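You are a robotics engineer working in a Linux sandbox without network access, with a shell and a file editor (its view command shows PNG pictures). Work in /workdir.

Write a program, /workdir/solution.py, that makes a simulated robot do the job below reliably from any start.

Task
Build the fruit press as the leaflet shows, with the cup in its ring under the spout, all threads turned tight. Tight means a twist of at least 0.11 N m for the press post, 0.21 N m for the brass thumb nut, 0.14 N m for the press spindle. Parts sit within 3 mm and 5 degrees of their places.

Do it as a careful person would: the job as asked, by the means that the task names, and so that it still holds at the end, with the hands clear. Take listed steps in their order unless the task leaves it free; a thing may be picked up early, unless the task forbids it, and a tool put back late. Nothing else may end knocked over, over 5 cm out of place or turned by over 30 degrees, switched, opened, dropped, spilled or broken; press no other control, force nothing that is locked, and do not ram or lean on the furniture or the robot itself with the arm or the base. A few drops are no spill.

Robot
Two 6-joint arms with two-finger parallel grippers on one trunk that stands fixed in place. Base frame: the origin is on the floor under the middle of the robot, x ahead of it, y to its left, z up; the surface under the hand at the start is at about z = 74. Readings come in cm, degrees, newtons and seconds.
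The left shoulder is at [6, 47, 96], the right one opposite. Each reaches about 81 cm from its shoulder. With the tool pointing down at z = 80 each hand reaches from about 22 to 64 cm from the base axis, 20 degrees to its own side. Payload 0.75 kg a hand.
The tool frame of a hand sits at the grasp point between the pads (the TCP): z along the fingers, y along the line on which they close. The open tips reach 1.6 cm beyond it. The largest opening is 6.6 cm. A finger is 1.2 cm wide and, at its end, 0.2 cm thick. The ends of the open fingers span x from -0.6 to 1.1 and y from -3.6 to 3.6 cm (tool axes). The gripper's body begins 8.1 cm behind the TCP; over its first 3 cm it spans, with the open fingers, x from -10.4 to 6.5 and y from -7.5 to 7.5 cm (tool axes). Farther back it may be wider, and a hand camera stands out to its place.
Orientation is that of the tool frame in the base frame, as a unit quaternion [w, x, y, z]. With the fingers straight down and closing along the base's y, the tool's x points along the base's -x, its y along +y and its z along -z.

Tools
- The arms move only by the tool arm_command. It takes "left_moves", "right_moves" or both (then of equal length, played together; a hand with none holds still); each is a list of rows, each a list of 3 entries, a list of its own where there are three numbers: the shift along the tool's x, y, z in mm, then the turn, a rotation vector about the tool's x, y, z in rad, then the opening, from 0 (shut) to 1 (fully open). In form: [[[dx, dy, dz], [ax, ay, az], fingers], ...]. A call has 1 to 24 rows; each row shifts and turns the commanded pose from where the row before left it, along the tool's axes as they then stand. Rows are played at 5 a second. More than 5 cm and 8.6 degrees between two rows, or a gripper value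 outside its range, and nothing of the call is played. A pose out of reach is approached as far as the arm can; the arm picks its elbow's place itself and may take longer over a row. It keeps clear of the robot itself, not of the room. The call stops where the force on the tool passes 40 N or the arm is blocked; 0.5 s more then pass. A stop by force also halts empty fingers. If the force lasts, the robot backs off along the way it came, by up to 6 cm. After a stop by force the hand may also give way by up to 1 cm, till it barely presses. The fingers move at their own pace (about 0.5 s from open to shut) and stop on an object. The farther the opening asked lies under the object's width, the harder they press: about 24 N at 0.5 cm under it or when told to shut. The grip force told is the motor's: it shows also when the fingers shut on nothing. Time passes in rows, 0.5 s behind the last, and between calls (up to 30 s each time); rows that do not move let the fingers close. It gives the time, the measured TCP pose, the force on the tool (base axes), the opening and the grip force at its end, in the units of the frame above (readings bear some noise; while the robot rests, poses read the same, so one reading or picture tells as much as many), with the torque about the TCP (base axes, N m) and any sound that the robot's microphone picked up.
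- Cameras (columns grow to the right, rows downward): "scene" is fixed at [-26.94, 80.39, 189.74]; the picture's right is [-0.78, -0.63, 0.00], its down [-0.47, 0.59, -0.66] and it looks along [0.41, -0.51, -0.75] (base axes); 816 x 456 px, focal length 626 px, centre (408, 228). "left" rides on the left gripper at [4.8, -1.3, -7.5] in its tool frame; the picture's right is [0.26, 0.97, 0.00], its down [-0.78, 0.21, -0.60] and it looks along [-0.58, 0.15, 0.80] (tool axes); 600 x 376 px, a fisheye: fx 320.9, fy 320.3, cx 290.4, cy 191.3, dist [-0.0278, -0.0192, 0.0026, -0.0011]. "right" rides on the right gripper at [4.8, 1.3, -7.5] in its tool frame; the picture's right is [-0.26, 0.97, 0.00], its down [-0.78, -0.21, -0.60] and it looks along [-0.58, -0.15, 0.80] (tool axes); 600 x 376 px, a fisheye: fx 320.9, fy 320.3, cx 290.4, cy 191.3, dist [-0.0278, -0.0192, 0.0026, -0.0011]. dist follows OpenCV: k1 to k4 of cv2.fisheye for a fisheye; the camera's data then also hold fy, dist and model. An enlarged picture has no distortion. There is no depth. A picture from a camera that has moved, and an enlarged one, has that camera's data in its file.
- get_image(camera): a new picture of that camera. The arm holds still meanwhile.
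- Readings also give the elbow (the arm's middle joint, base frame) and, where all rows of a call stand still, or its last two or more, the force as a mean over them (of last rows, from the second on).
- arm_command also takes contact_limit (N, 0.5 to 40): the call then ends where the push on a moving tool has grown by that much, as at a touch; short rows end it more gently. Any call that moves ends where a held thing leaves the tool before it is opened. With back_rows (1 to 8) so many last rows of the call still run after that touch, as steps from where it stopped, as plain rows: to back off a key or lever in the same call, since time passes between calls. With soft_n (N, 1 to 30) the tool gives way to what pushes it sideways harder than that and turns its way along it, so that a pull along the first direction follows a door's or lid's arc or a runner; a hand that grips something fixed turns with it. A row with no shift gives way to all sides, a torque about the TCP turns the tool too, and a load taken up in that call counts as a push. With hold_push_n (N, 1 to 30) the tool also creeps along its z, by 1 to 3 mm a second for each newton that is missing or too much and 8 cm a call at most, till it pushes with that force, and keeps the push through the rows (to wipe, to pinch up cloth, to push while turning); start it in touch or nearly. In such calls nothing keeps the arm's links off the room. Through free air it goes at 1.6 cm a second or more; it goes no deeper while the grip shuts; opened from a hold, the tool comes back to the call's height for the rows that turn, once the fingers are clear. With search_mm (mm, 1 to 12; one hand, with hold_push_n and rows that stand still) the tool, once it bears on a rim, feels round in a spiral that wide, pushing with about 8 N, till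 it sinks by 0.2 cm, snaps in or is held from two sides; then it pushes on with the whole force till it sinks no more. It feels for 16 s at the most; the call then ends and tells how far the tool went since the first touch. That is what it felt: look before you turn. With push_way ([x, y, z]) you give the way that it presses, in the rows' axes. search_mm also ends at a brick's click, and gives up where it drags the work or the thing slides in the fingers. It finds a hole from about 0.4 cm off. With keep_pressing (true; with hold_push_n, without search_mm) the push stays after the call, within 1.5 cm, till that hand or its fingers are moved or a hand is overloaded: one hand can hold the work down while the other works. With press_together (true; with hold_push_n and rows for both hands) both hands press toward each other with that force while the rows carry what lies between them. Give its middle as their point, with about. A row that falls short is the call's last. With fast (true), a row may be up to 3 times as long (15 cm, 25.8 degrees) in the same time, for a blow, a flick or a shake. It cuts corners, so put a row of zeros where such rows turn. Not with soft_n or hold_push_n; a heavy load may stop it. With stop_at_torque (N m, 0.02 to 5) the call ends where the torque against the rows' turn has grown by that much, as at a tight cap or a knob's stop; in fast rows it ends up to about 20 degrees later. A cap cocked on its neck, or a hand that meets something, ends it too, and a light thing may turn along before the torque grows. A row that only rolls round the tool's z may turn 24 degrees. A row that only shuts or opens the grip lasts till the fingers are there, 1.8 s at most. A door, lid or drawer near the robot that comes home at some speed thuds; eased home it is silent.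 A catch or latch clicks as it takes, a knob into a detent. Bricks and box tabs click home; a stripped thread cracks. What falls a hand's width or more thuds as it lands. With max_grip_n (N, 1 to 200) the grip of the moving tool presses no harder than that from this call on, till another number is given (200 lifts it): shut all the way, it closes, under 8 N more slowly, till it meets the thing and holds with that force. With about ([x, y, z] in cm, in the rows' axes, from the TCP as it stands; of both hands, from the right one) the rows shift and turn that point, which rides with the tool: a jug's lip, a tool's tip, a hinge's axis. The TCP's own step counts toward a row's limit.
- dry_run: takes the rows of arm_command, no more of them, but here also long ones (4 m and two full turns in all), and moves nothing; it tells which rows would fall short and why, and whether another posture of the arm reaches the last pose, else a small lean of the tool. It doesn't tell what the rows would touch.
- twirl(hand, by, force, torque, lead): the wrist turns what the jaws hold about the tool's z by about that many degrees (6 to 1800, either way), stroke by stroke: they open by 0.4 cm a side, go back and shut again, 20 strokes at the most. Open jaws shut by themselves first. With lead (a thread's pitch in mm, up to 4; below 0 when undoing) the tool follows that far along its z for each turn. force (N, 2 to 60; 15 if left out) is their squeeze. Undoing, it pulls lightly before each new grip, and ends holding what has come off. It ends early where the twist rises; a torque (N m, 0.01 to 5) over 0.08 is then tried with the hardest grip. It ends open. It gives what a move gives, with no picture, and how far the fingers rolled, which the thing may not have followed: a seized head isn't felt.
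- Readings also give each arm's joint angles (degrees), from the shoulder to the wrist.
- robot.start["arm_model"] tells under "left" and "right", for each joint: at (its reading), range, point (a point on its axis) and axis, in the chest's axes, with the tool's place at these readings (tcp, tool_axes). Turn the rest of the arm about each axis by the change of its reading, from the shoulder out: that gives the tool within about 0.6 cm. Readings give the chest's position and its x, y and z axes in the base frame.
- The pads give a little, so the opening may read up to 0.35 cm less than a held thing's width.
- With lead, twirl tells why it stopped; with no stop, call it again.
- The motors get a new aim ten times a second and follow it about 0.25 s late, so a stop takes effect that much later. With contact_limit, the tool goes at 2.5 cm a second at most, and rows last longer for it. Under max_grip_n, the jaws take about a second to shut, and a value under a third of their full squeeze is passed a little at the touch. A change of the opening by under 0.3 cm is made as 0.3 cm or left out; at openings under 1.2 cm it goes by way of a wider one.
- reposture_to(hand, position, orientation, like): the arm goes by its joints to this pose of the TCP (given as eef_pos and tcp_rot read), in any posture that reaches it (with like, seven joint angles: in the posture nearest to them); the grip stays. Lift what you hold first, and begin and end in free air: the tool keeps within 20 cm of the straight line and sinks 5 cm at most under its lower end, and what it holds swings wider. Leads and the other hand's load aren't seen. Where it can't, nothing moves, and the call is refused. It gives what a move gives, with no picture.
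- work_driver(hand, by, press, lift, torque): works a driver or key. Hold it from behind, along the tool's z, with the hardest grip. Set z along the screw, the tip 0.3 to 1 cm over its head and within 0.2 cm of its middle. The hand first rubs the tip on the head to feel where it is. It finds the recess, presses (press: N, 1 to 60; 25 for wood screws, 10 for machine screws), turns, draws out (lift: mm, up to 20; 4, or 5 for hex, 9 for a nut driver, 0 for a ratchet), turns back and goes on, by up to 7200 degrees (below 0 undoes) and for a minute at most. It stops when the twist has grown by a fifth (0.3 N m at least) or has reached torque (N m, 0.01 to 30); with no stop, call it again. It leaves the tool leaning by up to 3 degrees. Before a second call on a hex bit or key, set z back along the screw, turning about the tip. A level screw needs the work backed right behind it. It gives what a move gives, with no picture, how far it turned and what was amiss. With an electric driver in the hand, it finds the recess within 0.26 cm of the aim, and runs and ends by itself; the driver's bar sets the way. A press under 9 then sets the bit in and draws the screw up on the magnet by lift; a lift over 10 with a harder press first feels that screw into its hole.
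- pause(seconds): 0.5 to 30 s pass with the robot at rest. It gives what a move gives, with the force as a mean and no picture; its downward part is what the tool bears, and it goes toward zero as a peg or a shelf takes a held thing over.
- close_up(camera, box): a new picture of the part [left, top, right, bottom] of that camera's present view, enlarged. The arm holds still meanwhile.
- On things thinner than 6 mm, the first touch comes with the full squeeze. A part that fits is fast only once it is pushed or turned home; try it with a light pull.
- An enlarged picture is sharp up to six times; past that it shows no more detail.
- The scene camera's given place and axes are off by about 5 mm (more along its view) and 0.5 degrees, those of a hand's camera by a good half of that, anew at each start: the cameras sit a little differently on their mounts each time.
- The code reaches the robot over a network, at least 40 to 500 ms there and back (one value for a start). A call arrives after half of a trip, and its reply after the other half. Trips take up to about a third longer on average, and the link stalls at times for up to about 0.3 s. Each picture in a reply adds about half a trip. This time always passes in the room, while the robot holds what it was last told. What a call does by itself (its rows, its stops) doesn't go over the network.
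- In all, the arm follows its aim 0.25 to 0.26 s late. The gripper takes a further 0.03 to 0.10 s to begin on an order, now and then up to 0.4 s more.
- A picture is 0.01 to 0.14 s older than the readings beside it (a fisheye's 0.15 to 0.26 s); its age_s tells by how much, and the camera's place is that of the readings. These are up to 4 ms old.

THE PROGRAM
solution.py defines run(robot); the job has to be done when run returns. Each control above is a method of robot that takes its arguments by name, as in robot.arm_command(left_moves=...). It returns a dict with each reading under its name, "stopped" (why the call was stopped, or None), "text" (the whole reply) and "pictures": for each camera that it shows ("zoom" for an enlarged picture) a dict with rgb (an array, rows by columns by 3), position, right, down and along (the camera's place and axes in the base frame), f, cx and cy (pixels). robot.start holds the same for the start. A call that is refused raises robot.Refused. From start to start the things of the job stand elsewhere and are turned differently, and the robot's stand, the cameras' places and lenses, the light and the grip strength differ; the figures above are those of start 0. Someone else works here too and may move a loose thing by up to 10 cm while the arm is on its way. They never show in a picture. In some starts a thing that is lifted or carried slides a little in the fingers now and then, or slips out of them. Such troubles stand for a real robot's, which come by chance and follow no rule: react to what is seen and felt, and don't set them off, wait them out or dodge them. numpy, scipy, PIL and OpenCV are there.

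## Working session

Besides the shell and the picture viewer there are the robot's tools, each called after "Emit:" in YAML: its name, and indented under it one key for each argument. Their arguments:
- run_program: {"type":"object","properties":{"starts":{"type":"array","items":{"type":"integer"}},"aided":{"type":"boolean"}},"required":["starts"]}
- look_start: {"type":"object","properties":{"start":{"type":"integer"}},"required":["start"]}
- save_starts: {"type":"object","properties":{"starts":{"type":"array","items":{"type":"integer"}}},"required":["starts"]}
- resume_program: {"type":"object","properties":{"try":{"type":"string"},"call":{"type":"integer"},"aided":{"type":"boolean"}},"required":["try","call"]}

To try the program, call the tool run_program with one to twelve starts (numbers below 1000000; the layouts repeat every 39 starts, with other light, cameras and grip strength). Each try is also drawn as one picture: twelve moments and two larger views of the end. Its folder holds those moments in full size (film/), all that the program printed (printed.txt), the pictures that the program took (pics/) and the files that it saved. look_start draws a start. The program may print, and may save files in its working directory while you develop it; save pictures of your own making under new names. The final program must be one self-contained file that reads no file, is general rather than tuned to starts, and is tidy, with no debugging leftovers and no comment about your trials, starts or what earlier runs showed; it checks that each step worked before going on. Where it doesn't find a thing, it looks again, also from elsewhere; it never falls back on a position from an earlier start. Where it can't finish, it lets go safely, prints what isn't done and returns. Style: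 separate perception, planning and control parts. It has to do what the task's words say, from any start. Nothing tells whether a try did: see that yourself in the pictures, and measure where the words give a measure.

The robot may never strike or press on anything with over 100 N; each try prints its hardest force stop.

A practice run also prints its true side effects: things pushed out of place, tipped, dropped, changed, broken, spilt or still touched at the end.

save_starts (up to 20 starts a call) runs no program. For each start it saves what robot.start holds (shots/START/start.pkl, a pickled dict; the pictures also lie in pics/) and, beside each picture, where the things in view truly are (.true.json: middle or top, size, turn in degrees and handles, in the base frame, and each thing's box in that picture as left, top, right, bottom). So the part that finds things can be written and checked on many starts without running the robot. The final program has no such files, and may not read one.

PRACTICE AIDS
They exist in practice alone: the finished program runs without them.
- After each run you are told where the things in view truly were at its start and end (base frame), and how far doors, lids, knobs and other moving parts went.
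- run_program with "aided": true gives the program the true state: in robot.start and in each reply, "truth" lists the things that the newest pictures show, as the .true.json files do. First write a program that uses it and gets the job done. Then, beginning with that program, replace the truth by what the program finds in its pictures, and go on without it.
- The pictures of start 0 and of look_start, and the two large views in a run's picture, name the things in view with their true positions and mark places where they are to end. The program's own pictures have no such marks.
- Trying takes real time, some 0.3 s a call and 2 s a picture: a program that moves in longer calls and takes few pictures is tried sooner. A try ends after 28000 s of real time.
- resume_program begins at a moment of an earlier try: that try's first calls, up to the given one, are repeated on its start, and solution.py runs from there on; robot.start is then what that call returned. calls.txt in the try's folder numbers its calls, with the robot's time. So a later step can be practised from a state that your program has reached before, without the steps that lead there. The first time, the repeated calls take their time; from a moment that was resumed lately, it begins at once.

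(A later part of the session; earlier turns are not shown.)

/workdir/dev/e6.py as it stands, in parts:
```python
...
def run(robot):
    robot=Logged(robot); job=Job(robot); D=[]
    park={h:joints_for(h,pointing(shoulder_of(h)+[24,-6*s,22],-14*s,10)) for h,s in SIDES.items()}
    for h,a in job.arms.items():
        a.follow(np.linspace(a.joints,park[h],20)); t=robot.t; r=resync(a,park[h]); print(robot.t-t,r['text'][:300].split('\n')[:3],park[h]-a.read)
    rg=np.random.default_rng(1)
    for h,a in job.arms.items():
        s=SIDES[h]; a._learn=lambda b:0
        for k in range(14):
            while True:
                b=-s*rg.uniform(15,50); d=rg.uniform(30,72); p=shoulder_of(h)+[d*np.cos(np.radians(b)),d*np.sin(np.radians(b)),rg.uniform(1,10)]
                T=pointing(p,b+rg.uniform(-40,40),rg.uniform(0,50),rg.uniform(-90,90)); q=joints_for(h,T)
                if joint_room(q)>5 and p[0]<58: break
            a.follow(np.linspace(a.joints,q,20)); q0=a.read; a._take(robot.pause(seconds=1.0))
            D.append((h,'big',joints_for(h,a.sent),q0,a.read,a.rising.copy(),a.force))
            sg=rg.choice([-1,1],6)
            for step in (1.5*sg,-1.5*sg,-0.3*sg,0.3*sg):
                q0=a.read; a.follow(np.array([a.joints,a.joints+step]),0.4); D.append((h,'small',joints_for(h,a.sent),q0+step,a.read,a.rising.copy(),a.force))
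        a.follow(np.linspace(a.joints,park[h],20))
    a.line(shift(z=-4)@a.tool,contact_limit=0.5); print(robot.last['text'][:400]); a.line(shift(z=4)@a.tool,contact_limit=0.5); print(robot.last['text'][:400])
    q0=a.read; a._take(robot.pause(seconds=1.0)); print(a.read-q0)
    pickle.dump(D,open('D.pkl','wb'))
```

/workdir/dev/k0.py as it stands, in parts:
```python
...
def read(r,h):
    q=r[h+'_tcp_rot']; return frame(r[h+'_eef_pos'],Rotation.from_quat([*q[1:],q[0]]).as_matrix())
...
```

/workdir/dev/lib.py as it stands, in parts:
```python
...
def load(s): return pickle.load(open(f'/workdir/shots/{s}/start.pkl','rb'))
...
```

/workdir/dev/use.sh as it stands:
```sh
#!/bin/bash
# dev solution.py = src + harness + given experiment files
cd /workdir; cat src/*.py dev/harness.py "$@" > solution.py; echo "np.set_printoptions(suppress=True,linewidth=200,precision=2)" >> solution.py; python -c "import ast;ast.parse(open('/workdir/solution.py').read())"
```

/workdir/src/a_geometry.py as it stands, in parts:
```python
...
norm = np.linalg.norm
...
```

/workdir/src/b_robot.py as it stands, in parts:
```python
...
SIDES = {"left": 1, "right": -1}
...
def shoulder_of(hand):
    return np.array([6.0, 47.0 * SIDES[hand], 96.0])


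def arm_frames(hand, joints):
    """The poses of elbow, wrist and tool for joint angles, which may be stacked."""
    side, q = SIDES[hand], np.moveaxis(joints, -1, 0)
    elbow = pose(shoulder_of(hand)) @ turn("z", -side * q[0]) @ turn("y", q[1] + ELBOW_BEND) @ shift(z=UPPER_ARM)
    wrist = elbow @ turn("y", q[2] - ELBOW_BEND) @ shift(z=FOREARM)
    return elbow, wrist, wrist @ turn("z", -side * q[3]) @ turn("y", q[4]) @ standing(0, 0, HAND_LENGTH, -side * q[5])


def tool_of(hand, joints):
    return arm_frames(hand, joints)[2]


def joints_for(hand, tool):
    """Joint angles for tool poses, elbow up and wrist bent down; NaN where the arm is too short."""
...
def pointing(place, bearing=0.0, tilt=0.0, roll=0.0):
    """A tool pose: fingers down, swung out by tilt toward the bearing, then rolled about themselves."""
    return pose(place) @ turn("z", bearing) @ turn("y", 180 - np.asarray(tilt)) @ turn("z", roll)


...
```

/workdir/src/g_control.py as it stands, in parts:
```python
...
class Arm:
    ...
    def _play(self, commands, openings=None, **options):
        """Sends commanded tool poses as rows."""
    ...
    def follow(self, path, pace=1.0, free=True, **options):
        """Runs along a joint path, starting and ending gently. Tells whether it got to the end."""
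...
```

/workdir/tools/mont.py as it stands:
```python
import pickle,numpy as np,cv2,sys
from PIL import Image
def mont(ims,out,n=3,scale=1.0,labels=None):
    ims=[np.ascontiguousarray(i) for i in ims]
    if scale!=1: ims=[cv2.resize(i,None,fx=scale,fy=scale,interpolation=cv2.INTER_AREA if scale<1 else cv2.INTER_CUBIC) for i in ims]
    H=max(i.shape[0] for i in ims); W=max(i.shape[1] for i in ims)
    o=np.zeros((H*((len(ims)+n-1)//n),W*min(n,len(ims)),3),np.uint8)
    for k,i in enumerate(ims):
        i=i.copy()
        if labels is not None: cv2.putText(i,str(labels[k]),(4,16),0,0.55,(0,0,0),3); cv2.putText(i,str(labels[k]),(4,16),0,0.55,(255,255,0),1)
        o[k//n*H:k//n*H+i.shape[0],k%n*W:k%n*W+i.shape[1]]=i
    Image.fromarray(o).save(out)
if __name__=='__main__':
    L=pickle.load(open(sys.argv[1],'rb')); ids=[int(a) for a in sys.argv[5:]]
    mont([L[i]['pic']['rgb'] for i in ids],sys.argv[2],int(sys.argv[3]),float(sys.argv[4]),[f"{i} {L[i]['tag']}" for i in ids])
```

```bash
cd /workdir/dev; export OMP_NUM_THREADS=1 OPENBLAS_NUM_THREADS=1; cat > t10.py <<'EOF'
from lib import *
D=pickle.load(open(sys.argv[1],'rb'))
for h in SIDES:
    d=[x for x in D if x[0]==h]
    print(h)
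    for k in range(0,len(d),5):
        g=d[k:k+5]; el,wr,T=arm_frames(h,g[0][4]); r=lambda F:norm((F[:3,3]-shoulder_of(h))[:2])
        tr=[x[2]-x[4] for x in g]; sg=2*g[1][5]-1
        print('r %3d %3d %3d'%(r(el),r(wr),r(T)),'mid',(tr[1]+tr[2])/2,'half',(tr[1]-tr[2])/2*sg,'creep',(g[0][4]-g[0][3])[:3])
    for k in range(0,30,5): g=d[k:k+5]; sg=2*g[1][5]-1; print('  same',(g[3][2]-g[3][4]-g[2][2]+g[2][4])*-sg,'back',(g[4][2]-g[4][4]-g[1][2]+g[1][4])*sg,'big',(g[0][2]-g[0][4])*(2*g[0][5]-1))
EOF
python t10.py ../runs/010_start34/D.pkl
```

```text
left
r   9  38  46 mid [-0.07 -0.96 -0.3   0.4  -0.31 -0.1 ] half [0.17 0.7  0.45 0.15 0.19 0.1 ] creep [ 0.03 -0.02  0.09]
r   2  31  35 mid [-0.01 -0.68 -0.38  0.08 -0.25 -0.02] half [0.11 0.62 0.42 0.09 0.23 0.11] creep [-0.01 -0.02  0.05]
r   3  25  34 mid [ 0.19 -0.51 -0.39 -0.35 -0.35  0.3 ] half [0.13 0.36 0.39 0.13 0.28 0.13] creep [ 0.01 -0.06  0.09]
r  11  40  51 mid [ 0.   -0.88 -0.64  0.22 -0.07  0.03] half [0.18 0.79 0.36 0.26 0.29 0.16] creep [-0.02  0.04 -0.1 ]
r   6  22  33 mid [ 0.09 -0.42 -0.48 -0.24 -0.11 -0.11] half [0.25 0.36 0.45 0.26 0.37 0.19] creep [ 0.   -0.08  0.12]
r  25  55  64 mid [ 0.01 -1.23 -0.85  0.12  0.06  0.12] half [ 0.1   0.86  0.55 -0.    0.38  0.46] creep [-0.02  0.12 -0.24]
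r  10  39  47 mid [ 0.02 -0.88 -0.58  0.22 -0.09  0.18] half [0.15 0.63 0.41 0.22 0.24 0.16] creep [ 0.01 -0.06  0.09]
r  13  43  45 mid [-0.01 -0.95 -0.61 -0.01  0.09  0.01] half [0.19 0.64 0.35 0.27 0.38 0.25] creep [-0.01  0.01 -0.11]
r  18  48  56 mid [-0.06 -1.21 -0.33  0.15 -0.15 -0.17] half [0.19 0.7  0.52 0.29 0.11 0.2 ] creep [ 0.01 -0.03 -0.09]
r   9  39  40 mid [-0.04 -0.9  -0.48  0.01 -0.12  0.03] half [0.24 0.69 0.52 0.36 0.24 0.21] creep [-0.02 -0.06  0.09]
r   4  33  38 mid [-0.15 -0.87 -0.48  0.1   0.04 -0.25] half [0.16 0.71 0.34 0.07 0.03 0.33] creep [-0.   -0.02  0.03]
r  17  47  55 mid [-0.05 -1.05 -0.69 -0.1  -0.03 -0.13] half [0.11 0.84 0.57 0.29 0.35 0.09] creep [ 0.01  0.02 -0.07]
r  15  45  46 mid [-0.11 -1.06 -0.53 -0.06  0.03 -0.05] half [0.16 0.74 0.33 0.17 0.2  0.24] creep [ 0.01 -0.07  0.08]
r   6  35  46 mid [-0.03 -0.91 -0.49 -0.11 -0.13 -0.04] half [ 0.15  0.7   0.22  0.13 -0.14  0.05] creep [ 0.   -0.05  0.08]
  same [-0.05  0.05 -0.04  0.18  0.11  0.23] back [ 0.11 -0.87 -0.02 -0.28 -0.14 -0.06] big [-0.1  -0.14 -0.11  0.83  0.38  0.84]
  same [ 0.04  0.03  0.03 -0.06  0.19 -0.09] back [ 0.05 -0.59  0.16  0.03 -0.31  0.09] big [ 0.03  1.26 -0.03  0.04 -0.07 -0.  ]
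  same [ 0.01  0.12  0.06  0.02 -0.48  0.19] back [ 0.18 -0.09  0.19  0.17  0.13  0.05] big [ 0.14  0.85 -0.22  0.44  0.12  0.52]
  same [ 0.02 -0.96 -0.18 -0.42 -0.25  0.01] back [-0.1  -0.06  0.33 -0.37 -0.05 -0.37] big [ 0.18 -0.26  0.78  0.69  0.4   0.45]
  same [ 0.04 -0.08 -0.14 -0.09 -0.25 -0.17] back [-0.08 -0.04 -0.04 -0.16 -0.02  0.32] big [ 0.26  0.68 -0.15  0.6  -0.01  0.3 ]
  same [ 0.07 -1.46 -0.64  0.09 -0.38 -0.63] back [ 0.09 -0.38  0.19  0.04 -0.16 -0.47] big [ 0.01 -0.28  1.29  0.01  0.26  0.  ]
right
r  18  48  48 mid [-0.04 -1.04 -0.47 -0.09 -0.12 -0.06] half [0.1  0.7  0.35 0.17 0.25 0.25] creep [-0.02  0.01 -0.06]
r  22  52  63 mid [-0.04 -1.04 -0.48 -0.06 -0.13  0.04] half [0.1  0.61 0.41 0.19 0.34 0.02] creep [ 0.01  0.02 -0.02]
r   1  27  39 mid [ 0.02 -0.49 -0.59 -0.15 -0.24 -0.1 ] half [ 0.08  0.4   0.2  -0.12  0.28  0.31] creep [-0.01 -0.11  0.14]
r  20  49  52 mid [-0.09 -1.1  -0.61 -0.12 -0.18 -0.08] half [0.1  0.68 0.33 0.17 0.09 0.09] creep [ 0.01  0.04 -0.1 ]
r  17  47  51 mid [-0.03 -0.91 -0.66 -0.03 -0.1   0.1 ] half [ 0.2   0.69  0.24 -0.05 -0.    0.29] creep [-0.   -0.04  0.02]
r  10  39  48 mid [ 0.02 -0.83 -0.5   0.17 -0.32 -0.07] half [0.11 0.73 0.46 0.19 0.22 0.21] creep [ 0.01 -0.04  0.05]
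r  11  40  44 mid [ 0.   -0.79 -0.52 -0.11 -0.15  0.1 ] half [0.22 0.66 0.4  0.34 0.14 0.27] creep [ 0.01 -0.02  0.08]
r  15  44  55 mid [ 0.02 -0.93 -0.59 -0.03 -0.22  0.  ] half [ 0.07  0.73  0.28  0.42  0.26 -0.2 ] creep [ 0.06  0.04 -0.06]
r  13  43  47 mid [-0.   -0.81 -0.62  0.15 -0.04 -0.03] half [0.16 0.75 0.34 0.27 0.05 0.18] creep [-0.03 -0.05 -0.07]
r  11  39  47 mid [ 0.04 -0.83 -0.58  0.1  -0.23  0.11] half [0.16 0.62 0.3  0.18 0.21 0.07] creep [ 0.   -0.08  0.11]
r  16  44  55 mid [-0.   -0.87 -0.7   0.02 -0.08  0.04] half [ 0.15  0.79  0.31  0.05  0.32 -0.15] creep [-0.03 -0.01  0.01]
r  10  18  32 mid [ 0.01 -0.3  -0.34  0.41 -0.57 -0.15] half [0.11 0.45 0.49 0.05 0.21 0.11] creep [ 0.   -0.02  0.08]
r  16  46  53 mid [ 0.   -1.09 -0.25 -0.08 -0.44  0.01] half [0.02 0.69 0.34 0.31 0.18 0.35] creep [ 0.02  0.05 -0.1 ]
r  12  42  46 mid [ 0.07 -0.99 -0.38  0.05 -0.43  0.22] half [0.1  0.69 0.36 0.21 0.25 0.08] creep [-0.03 -0.05  0.01]
  same [-0.12 -1.25 -0.31 -0.    0.08 -0.23] back [-0.24  0.15  0.13 -0.03 -0.18 -0.03] big [ 0.2  -0.3   0.76 -0.03  0.32  0.21]
  same [-0.07  0.04 -0.09 -0.18 -0.35 -0.14] back [-0.16 -1.19 -0.24 -0.19 -0.44 -0.14] big [ 0.06 -0.41  0.82  0.37  0.11 -0.29]
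  same [-0.   -0.38  0.35  0.25 -0.39 -0.36] back [ 0.1   0.1   0.25  0.64 -0.18 -0.73] big [0.02 1.09 0.01 0.65 0.5  0.68]
  same [-0.07 -1.27 -0.07 -0.11  0.22 -0.15] back [-0.23  0.4  -0.24 -0.08 -0.31 -0.02] big [-0.12  0.    1.51  0.2   0.42  0.04]
  same [-0.13  0.16 -0.13  0.07 -0.19 -0.29] back [-0.31 -1.02 -0.02 -0.01 -0.12 -0.27] big [ 0.09  1.47 -0.65  0.23 -0.01  0.31]
  same [-0.22 -1.11  0.07 -0.26 -0.22 -0.19] back [-0.07 -0.01 -0.13 -0.12 -0.07 -0.12] big [ 0.1   1.44 -0.25  0.54  0.39  0.06]
```

```bash
cd /workdir; python - <<'EOF'
s=open('dev/e6.py').read()
s=s[:s.index("    rg=np.random")]+'''    a=job.arms['left']; q=joints_for('left',pointing((48,12,100),-40,25,20)); a.follow(np.linspace(a.joints,q,20))
    c=joints_for('left',a.sent)
    for j,st,n in ((0,0.04,14),(0,-0.04,18),(4,0.1,12),(4,-0.1,14),(3,0.1,12),(2,0.1,14),(1,0.1,20)):
        out=[]; q0=a.read
        for k in range(n):
            c[j]+=st; a._play(tool_of('left',c)[None]); out.append(a.read-q0)
        out=np.array(out); print(j,st,out[:,j],'others',out[-1])
'''
open('dev/e7.py','w').write(s)
EOF
dev/use.sh dev/e7.py
```

```text
(no output)
```

Emit:
run_program:
  starts: [34]
  aided: true

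```text
start 34: the program ran to its end; ended at 141 s after 109 calls; force stops 0; side effects: none; picture: runs/011_start34/film.png
truly, at the start (base frame, cm): oak stave middle [39.5, 52.5, 79.7], turned -92.0 degrees; oak stave middle [39.4, 48.3, 79.7], turned -92.0 degrees; oak stave middle [39.3, 44.1, 79.7], turned -92.0 degrees; oak stave middle [39.2, 39.9, 79.7], turned -92.0 degrees; oak stave middle [39.1, 35.7, 79.7], turned -92.0 degrees; oak stave middle [45.1, 52.3, 79.7], turned -92.0 degrees; oak stave middle [45.0, 48.1, 79.7], turned -92.0 degrees; oak stave middle [44.9, 43.9, 79.7], turned -92.0 degrees; oak stave middle [44.8, 39.7, 79.7], turned -92.0 degrees; oak stave middle [44.7, 35.5, 79.7], turned -92.0 degrees; basket hoop middle [51.4, -10.1, 74.8], turned 174.0 degrees; pressing ram middle [27.9, 40.1, 79.6], turned -108.0 degrees; press yoke middle [24.8, -15.2, 75.0], turned -84.0 degrees; enamel juice cup middle [39.2, 63.2, 75.7], turned 60.0 degrees; press post middle [33.4, -6.0, 83.7], turned -91.0 degrees; brass thumb nut middle [33.4, -10.9, 77.5], turned -91.0 degrees
truly, at the end (base frame, cm): oak stave middle [39.5, 52.5, 79.7], turned -92.0 degrees; oak stave middle [39.4, 48.3, 79.7], turned -92.0 degrees; oak stave middle [39.3, 44.1, 79.7], turned -92.0 degrees; oak stave middle [39.2, 39.9, 79.7], turned -92.0 degrees; oak stave middle [39.1, 35.7, 79.7], turned -92.0 degrees; oak stave middle [45.1, 52.3, 79.7], turned -92.0 degrees; oak stave middle [45.0, 48.1, 79.7], turned -92.0 degrees; oak stave middle [44.9, 43.9, 79.7], turned -92.0 degrees; oak stave middle [44.8, 39.7, 79.7], turned -92.0 degrees; oak stave middle [44.7, 35.5, 79.7], turned -92.0 degrees; basket hoop middle [51.4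, -10.1, 74.8], turned 174.0 degrees; pressing ram middle [27.9, 40.1, 79.6], turned -108.0 degrees; press yoke middle [24.8, -15.2, 75.0], turned -84.0 degrees; enamel juice cup middle [39.2, 63.2, 75.7], turned 60.0 degrees; press post middle [33.4, -6.0, 83.7], turned -91.0 degrees; brass thumb nut middle [33.4, -10.9, 77.5], turned -91.0 degrees
1.1999999999999997 ['t: 3.9', 'left_eef_pos: [30.01, 40.96, 118.02]', 'left_tcp_rot: [0.086, 0.121, 0.989, -0.012]'] [ 0.07 -0.1   0.13 -0.19 -0.1   0.01]
1.1999999999999993 ['t: 9.7', 'left_eef_pos: [29.99, 40.97, 117.9]', 'left_tcp_rot: [0.085, 0.122, 0.989, -0.012]'] [ 0.17 -0.13 -0.71 -0.18 -0.07  0.05]
0 0.04 [-0.   -0.01  0.    0.02  0.05  0.04  0.22  0.22  0.31  0.31  0.32  0.33  0.33  0.49] others [ 0.49  0.23 -0.21  0.06 -0.51 -0.54]
0 -0.04 [ 0.    0.01  0.   -0.   -0.   -0.08 -0.08 -0.08 -0.08 -0.09 -0.09 -0.23 -0.23 -0.23 -0.4  -0.4  -0.44 -0.47] others [-0.47  0.15 -0.2  -0.02  0.24  0.19]
4 0.1 [0.03 0.05 0.05 0.16 0.16 0.17 0.26 0.3  0.3  0.39 0.4  0.41] others [-0.13  0.08  0.01  0.04  0.41 -0.05]
4 -0.1 [ 0.21  0.21  0.22  0.22  0.28  0.31  0.3   0.3   0.28 -0.4  -0.46 -0.46 -0.46 -0.47] others [-0.02  0.02 -0.08  0.   -0.47 -0.03]
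3 0.1 [ 0.   -0.01 -0.01  0.45  0.45  0.45  0.45  0.45  0.9   0.9   0.9   0.9 ] others [ 0.01  0.07 -0.04  0.9  -0.03 -0.08]
2 0.1 [0.04 0.04 0.15 0.64 0.67 0.62 0.65 0.78 0.87 0.91 0.92 1.18 1.35 1.32] others [ 0.04 -0.05  1.32  0.01 -0.21 -0.  ]
1 0.1 [ 0.    0.01 -0.04 -0.03 -0.03 -0.    0.24  0.25  0.28  0.33  0.36  0.55  0.74  0.79  0.79  1.01  1.19  1.24  1.25  1.39] others [ 0.03  1.39  0.37 -0.06 -0.54  0.07]
```

```bash
cd /workdir; python - <<'EOF'
s=open('dev/e6.py').read()
s=s[:s.index("    rg=np.random")]+'''    a=job.arms['left']; q=joints_for('left',pointing((48,12,100),-40,25,20)); a.follow(np.linspace(a.joints,q,20))
    c=joints_for('left',a.sent)
    c[1]+=2; a._play(tool_of('left',c)[None]); c[2]+=1.5; a._play(tool_of('left',c)[None]); c[1]-=0.2; c[2]-=0.2; a._play(tool_of('left',c)[None])
    for det in (0.4,0.8):
      for j,st,n in ((0,0.04,10),(0,-0.04,14),(4,0.1,10),(3,0.1,8)):
        out=[]; q0=a.read
        for k in range(n):
            c[j]+=st; a._play(tool_of('left',np.array([c-[0,det,0,0,0,0],c]))); out.append(a.read-q0)
        out=np.array(out); print(det,j,st,out[:,j],'others',out[-1])
    for j,st,n in ((1,0.05,12),(2,0.05,12)):
        out=[]; q0=a.read
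        for k in range(n):
            c[j]+=st; a._play(tool_of('left',np.array([c-[0,.5,0,0,0,0],c]))); out.append(a.read-q0)
        out=np.array(out); print(j,st,out[:,j],'others',out[-1])
'''
open('dev/e7.py','w').write(s)
EOF
dev/use.sh dev/e7.py
```

```text
(no output)
```

Emit:
run_program:
  starts: [34]
  aided: true

```text
start 34: the program ran to its end; ended at 172 s after 116 calls; force stops 0; side effects: none; picture: runs/012_start34/film.png
truly, at the start (base frame, cm): oak stave middle [39.5, 52.5, 79.7], turned -92.0 degrees; oak stave middle [39.4, 48.3, 79.7], turned -92.0 degrees; oak stave middle [39.3, 44.1, 79.7], turned -92.0 degrees; oak stave middle [39.2, 39.9, 79.7], turned -92.0 degrees; oak stave middle [39.1, 35.7, 79.7], turned -92.0 degrees; oak stave middle [45.1, 52.3, 79.7], turned -92.0 degrees; oak stave middle [45.0, 48.1, 79.7], turned -92.0 degrees; oak stave middle [44.9, 43.9, 79.7], turned -92.0 degrees; oak stave middle [44.8, 39.7, 79.7], turned -92.0 degrees; oak stave middle [44.7, 35.5, 79.7], turned -92.0 degrees; basket hoop middle [51.4, -10.1, 74.8], turned 174.0 degrees; pressing ram middle [27.9, 40.1, 79.6], turned -108.0 degrees; press yoke middle [24.8, -15.2, 75.0], turned -84.0 degrees; enamel juice cup middle [39.2, 63.2, 75.7], turned 60.0 degrees; press post middle [33.4, -6.0, 83.7], turned -91.0 degrees; brass thumb nut middle [33.4, -10.9, 77.5], turned -91.0 degrees
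truly, at the end (base frame, cm): oak stave middle [39.5, 52.5, 79.7], turned -92.0 degrees; oak stave middle [39.4, 48.3, 79.7], turned -92.0 degrees; oak stave middle [39.3, 44.1, 79.7], turned -92.0 degrees; oak stave middle [39.2, 39.9, 79.7], turned -92.0 degrees; oak stave middle [39.1, 35.7, 79.7], turned -92.0 degrees; oak stave middle [45.1, 52.3, 79.7], turned -92.0 degrees; oak stave middle [45.0, 48.1, 79.7], turned -92.0 degrees; oak stave middle [44.9, 43.9, 79.7], turned -92.0 degrees; oak stave middle [44.8, 39.7, 79.7], turned -92.0 degrees; oak stave middle [44.7, 35.5, 79.7], turned -92.0 degrees; basket hoop middle [51.4, -10.1, 74.8], turned 174.0 degrees; pressing ram middle [27.9, 40.1, 79.6], turned -108.0 degrees; press yoke middle [24.8, -15.2, 75.0], turned -84.0 degrees; enamel juice cup middle [39.2, 63.2, 75.7], turned 60.0 degrees; press post middle [33.4, -6.0, 83.7], turned -91.0 degrees; brass thumb nut middle [33.4, -10.9, 77.5], turned -91.0 degrees
1.1999999999999997 ['t: 3.9', 'left_eef_pos: [30.01, 40.96, 118.02]', 'left_tcp_rot: [0.086, 0.121, 0.989, -0.012]'] [ 0.07 -0.1   0.13 -0.19 -0.1   0.01]
1.1999999999999993 ['t: 9.7', 'left_eef_pos: [29.99, 40.97, 117.9]', 'left_tcp_rot: [0.085, 0.122, 0.989, -0.012]'] [ 0.17 -0.13 -0.71 -0.18 -0.07  0.05]
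0.4 0 0.04 [-0.    0.02  0.03  0.03  0.12  0.12  0.23  0.24  0.24  0.38] others [ 0.38  0.05  0.24 -0.09 -0.19  0.4 ]
0.4 0 -0.04 [ 0.    0.01  0.01 -0.    0.    0.01 -0.06 -0.12 -0.12 -0.18 -0.18 -0.31 -0.3  -0.32] others [-0.32  0.01  0.1  -0.07 -0.03  0.05]
0.4 4 0.1 [0.   0.34 0.55 0.4  0.42 0.74 0.72 0.71 1.02 1.35] others [ 0.01 -0.02  0.01 -0.06  1.35 -0.05]
0.4 3 0.1 [-0.    0.49  0.5   0.5   0.5   0.5   0.98  0.92] others [-0.09  0.01 -0.08  0.92 -0.3   0.14]
0.8 0 0.04 [0.   0.   0.03 0.11 0.12 0.13 0.26 0.26 0.34 0.34] others [ 0.34 -0.01  0.16  0.01 -0.04 -0.03]
0.8 0 -0.04 [ 0.01  0.01  0.02  0.02  0.02 -0.05 -0.06 -0.06 -0.08 -0.16 -0.16 -0.21 -0.28 -0.28] others [-0.28 -0.03  0.15 -0.13 -0.21  0.13]
0.8 4 0.1 [-0.    0.18 -0.06  0.35  0.61  0.63  0.61  0.96  0.92  0.71] others [-0.04  0.01 -0.01 -0.01  0.71 -0.16]
0.8 3 0.1 [0.01 0.01 0.52 0.5  0.42 0.41 0.83 0.83] others [-0.07  0.02  0.05  0.83  0.12 -0.14]
1 0.05 [-0.01 -0.   -0.   -0.02  0.01  0.04  0.04  0.07  0.08  0.19  0.21  0.22] others [-0.03  0.22 -0.08 -0.    0.21 -0.05]
2 0.05 [0.02 0.03 0.05 0.19 0.16 0.16 0.18 0.2  0.15 0.23 0.24 0.49] others [ 0.02  0.22  0.49 -0.02 -0.3   0.  ]
```

```bash
cd /workdir
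cd dev; export OMP_NUM_THREADS=1 OPENBLAS_NUM_THREADS=1; cat > t11.py <<'EOF'
from lib import *
R=pickle.load(open('../runs/009_start22/log.pkl','rb'))
mont([l['pic']['rgb'] for l in R['log'] if l['tag']=='survey'],'/workdir/view/a.png',4,0.7)
EOF
python t11.py
```

```text
(no output)
```

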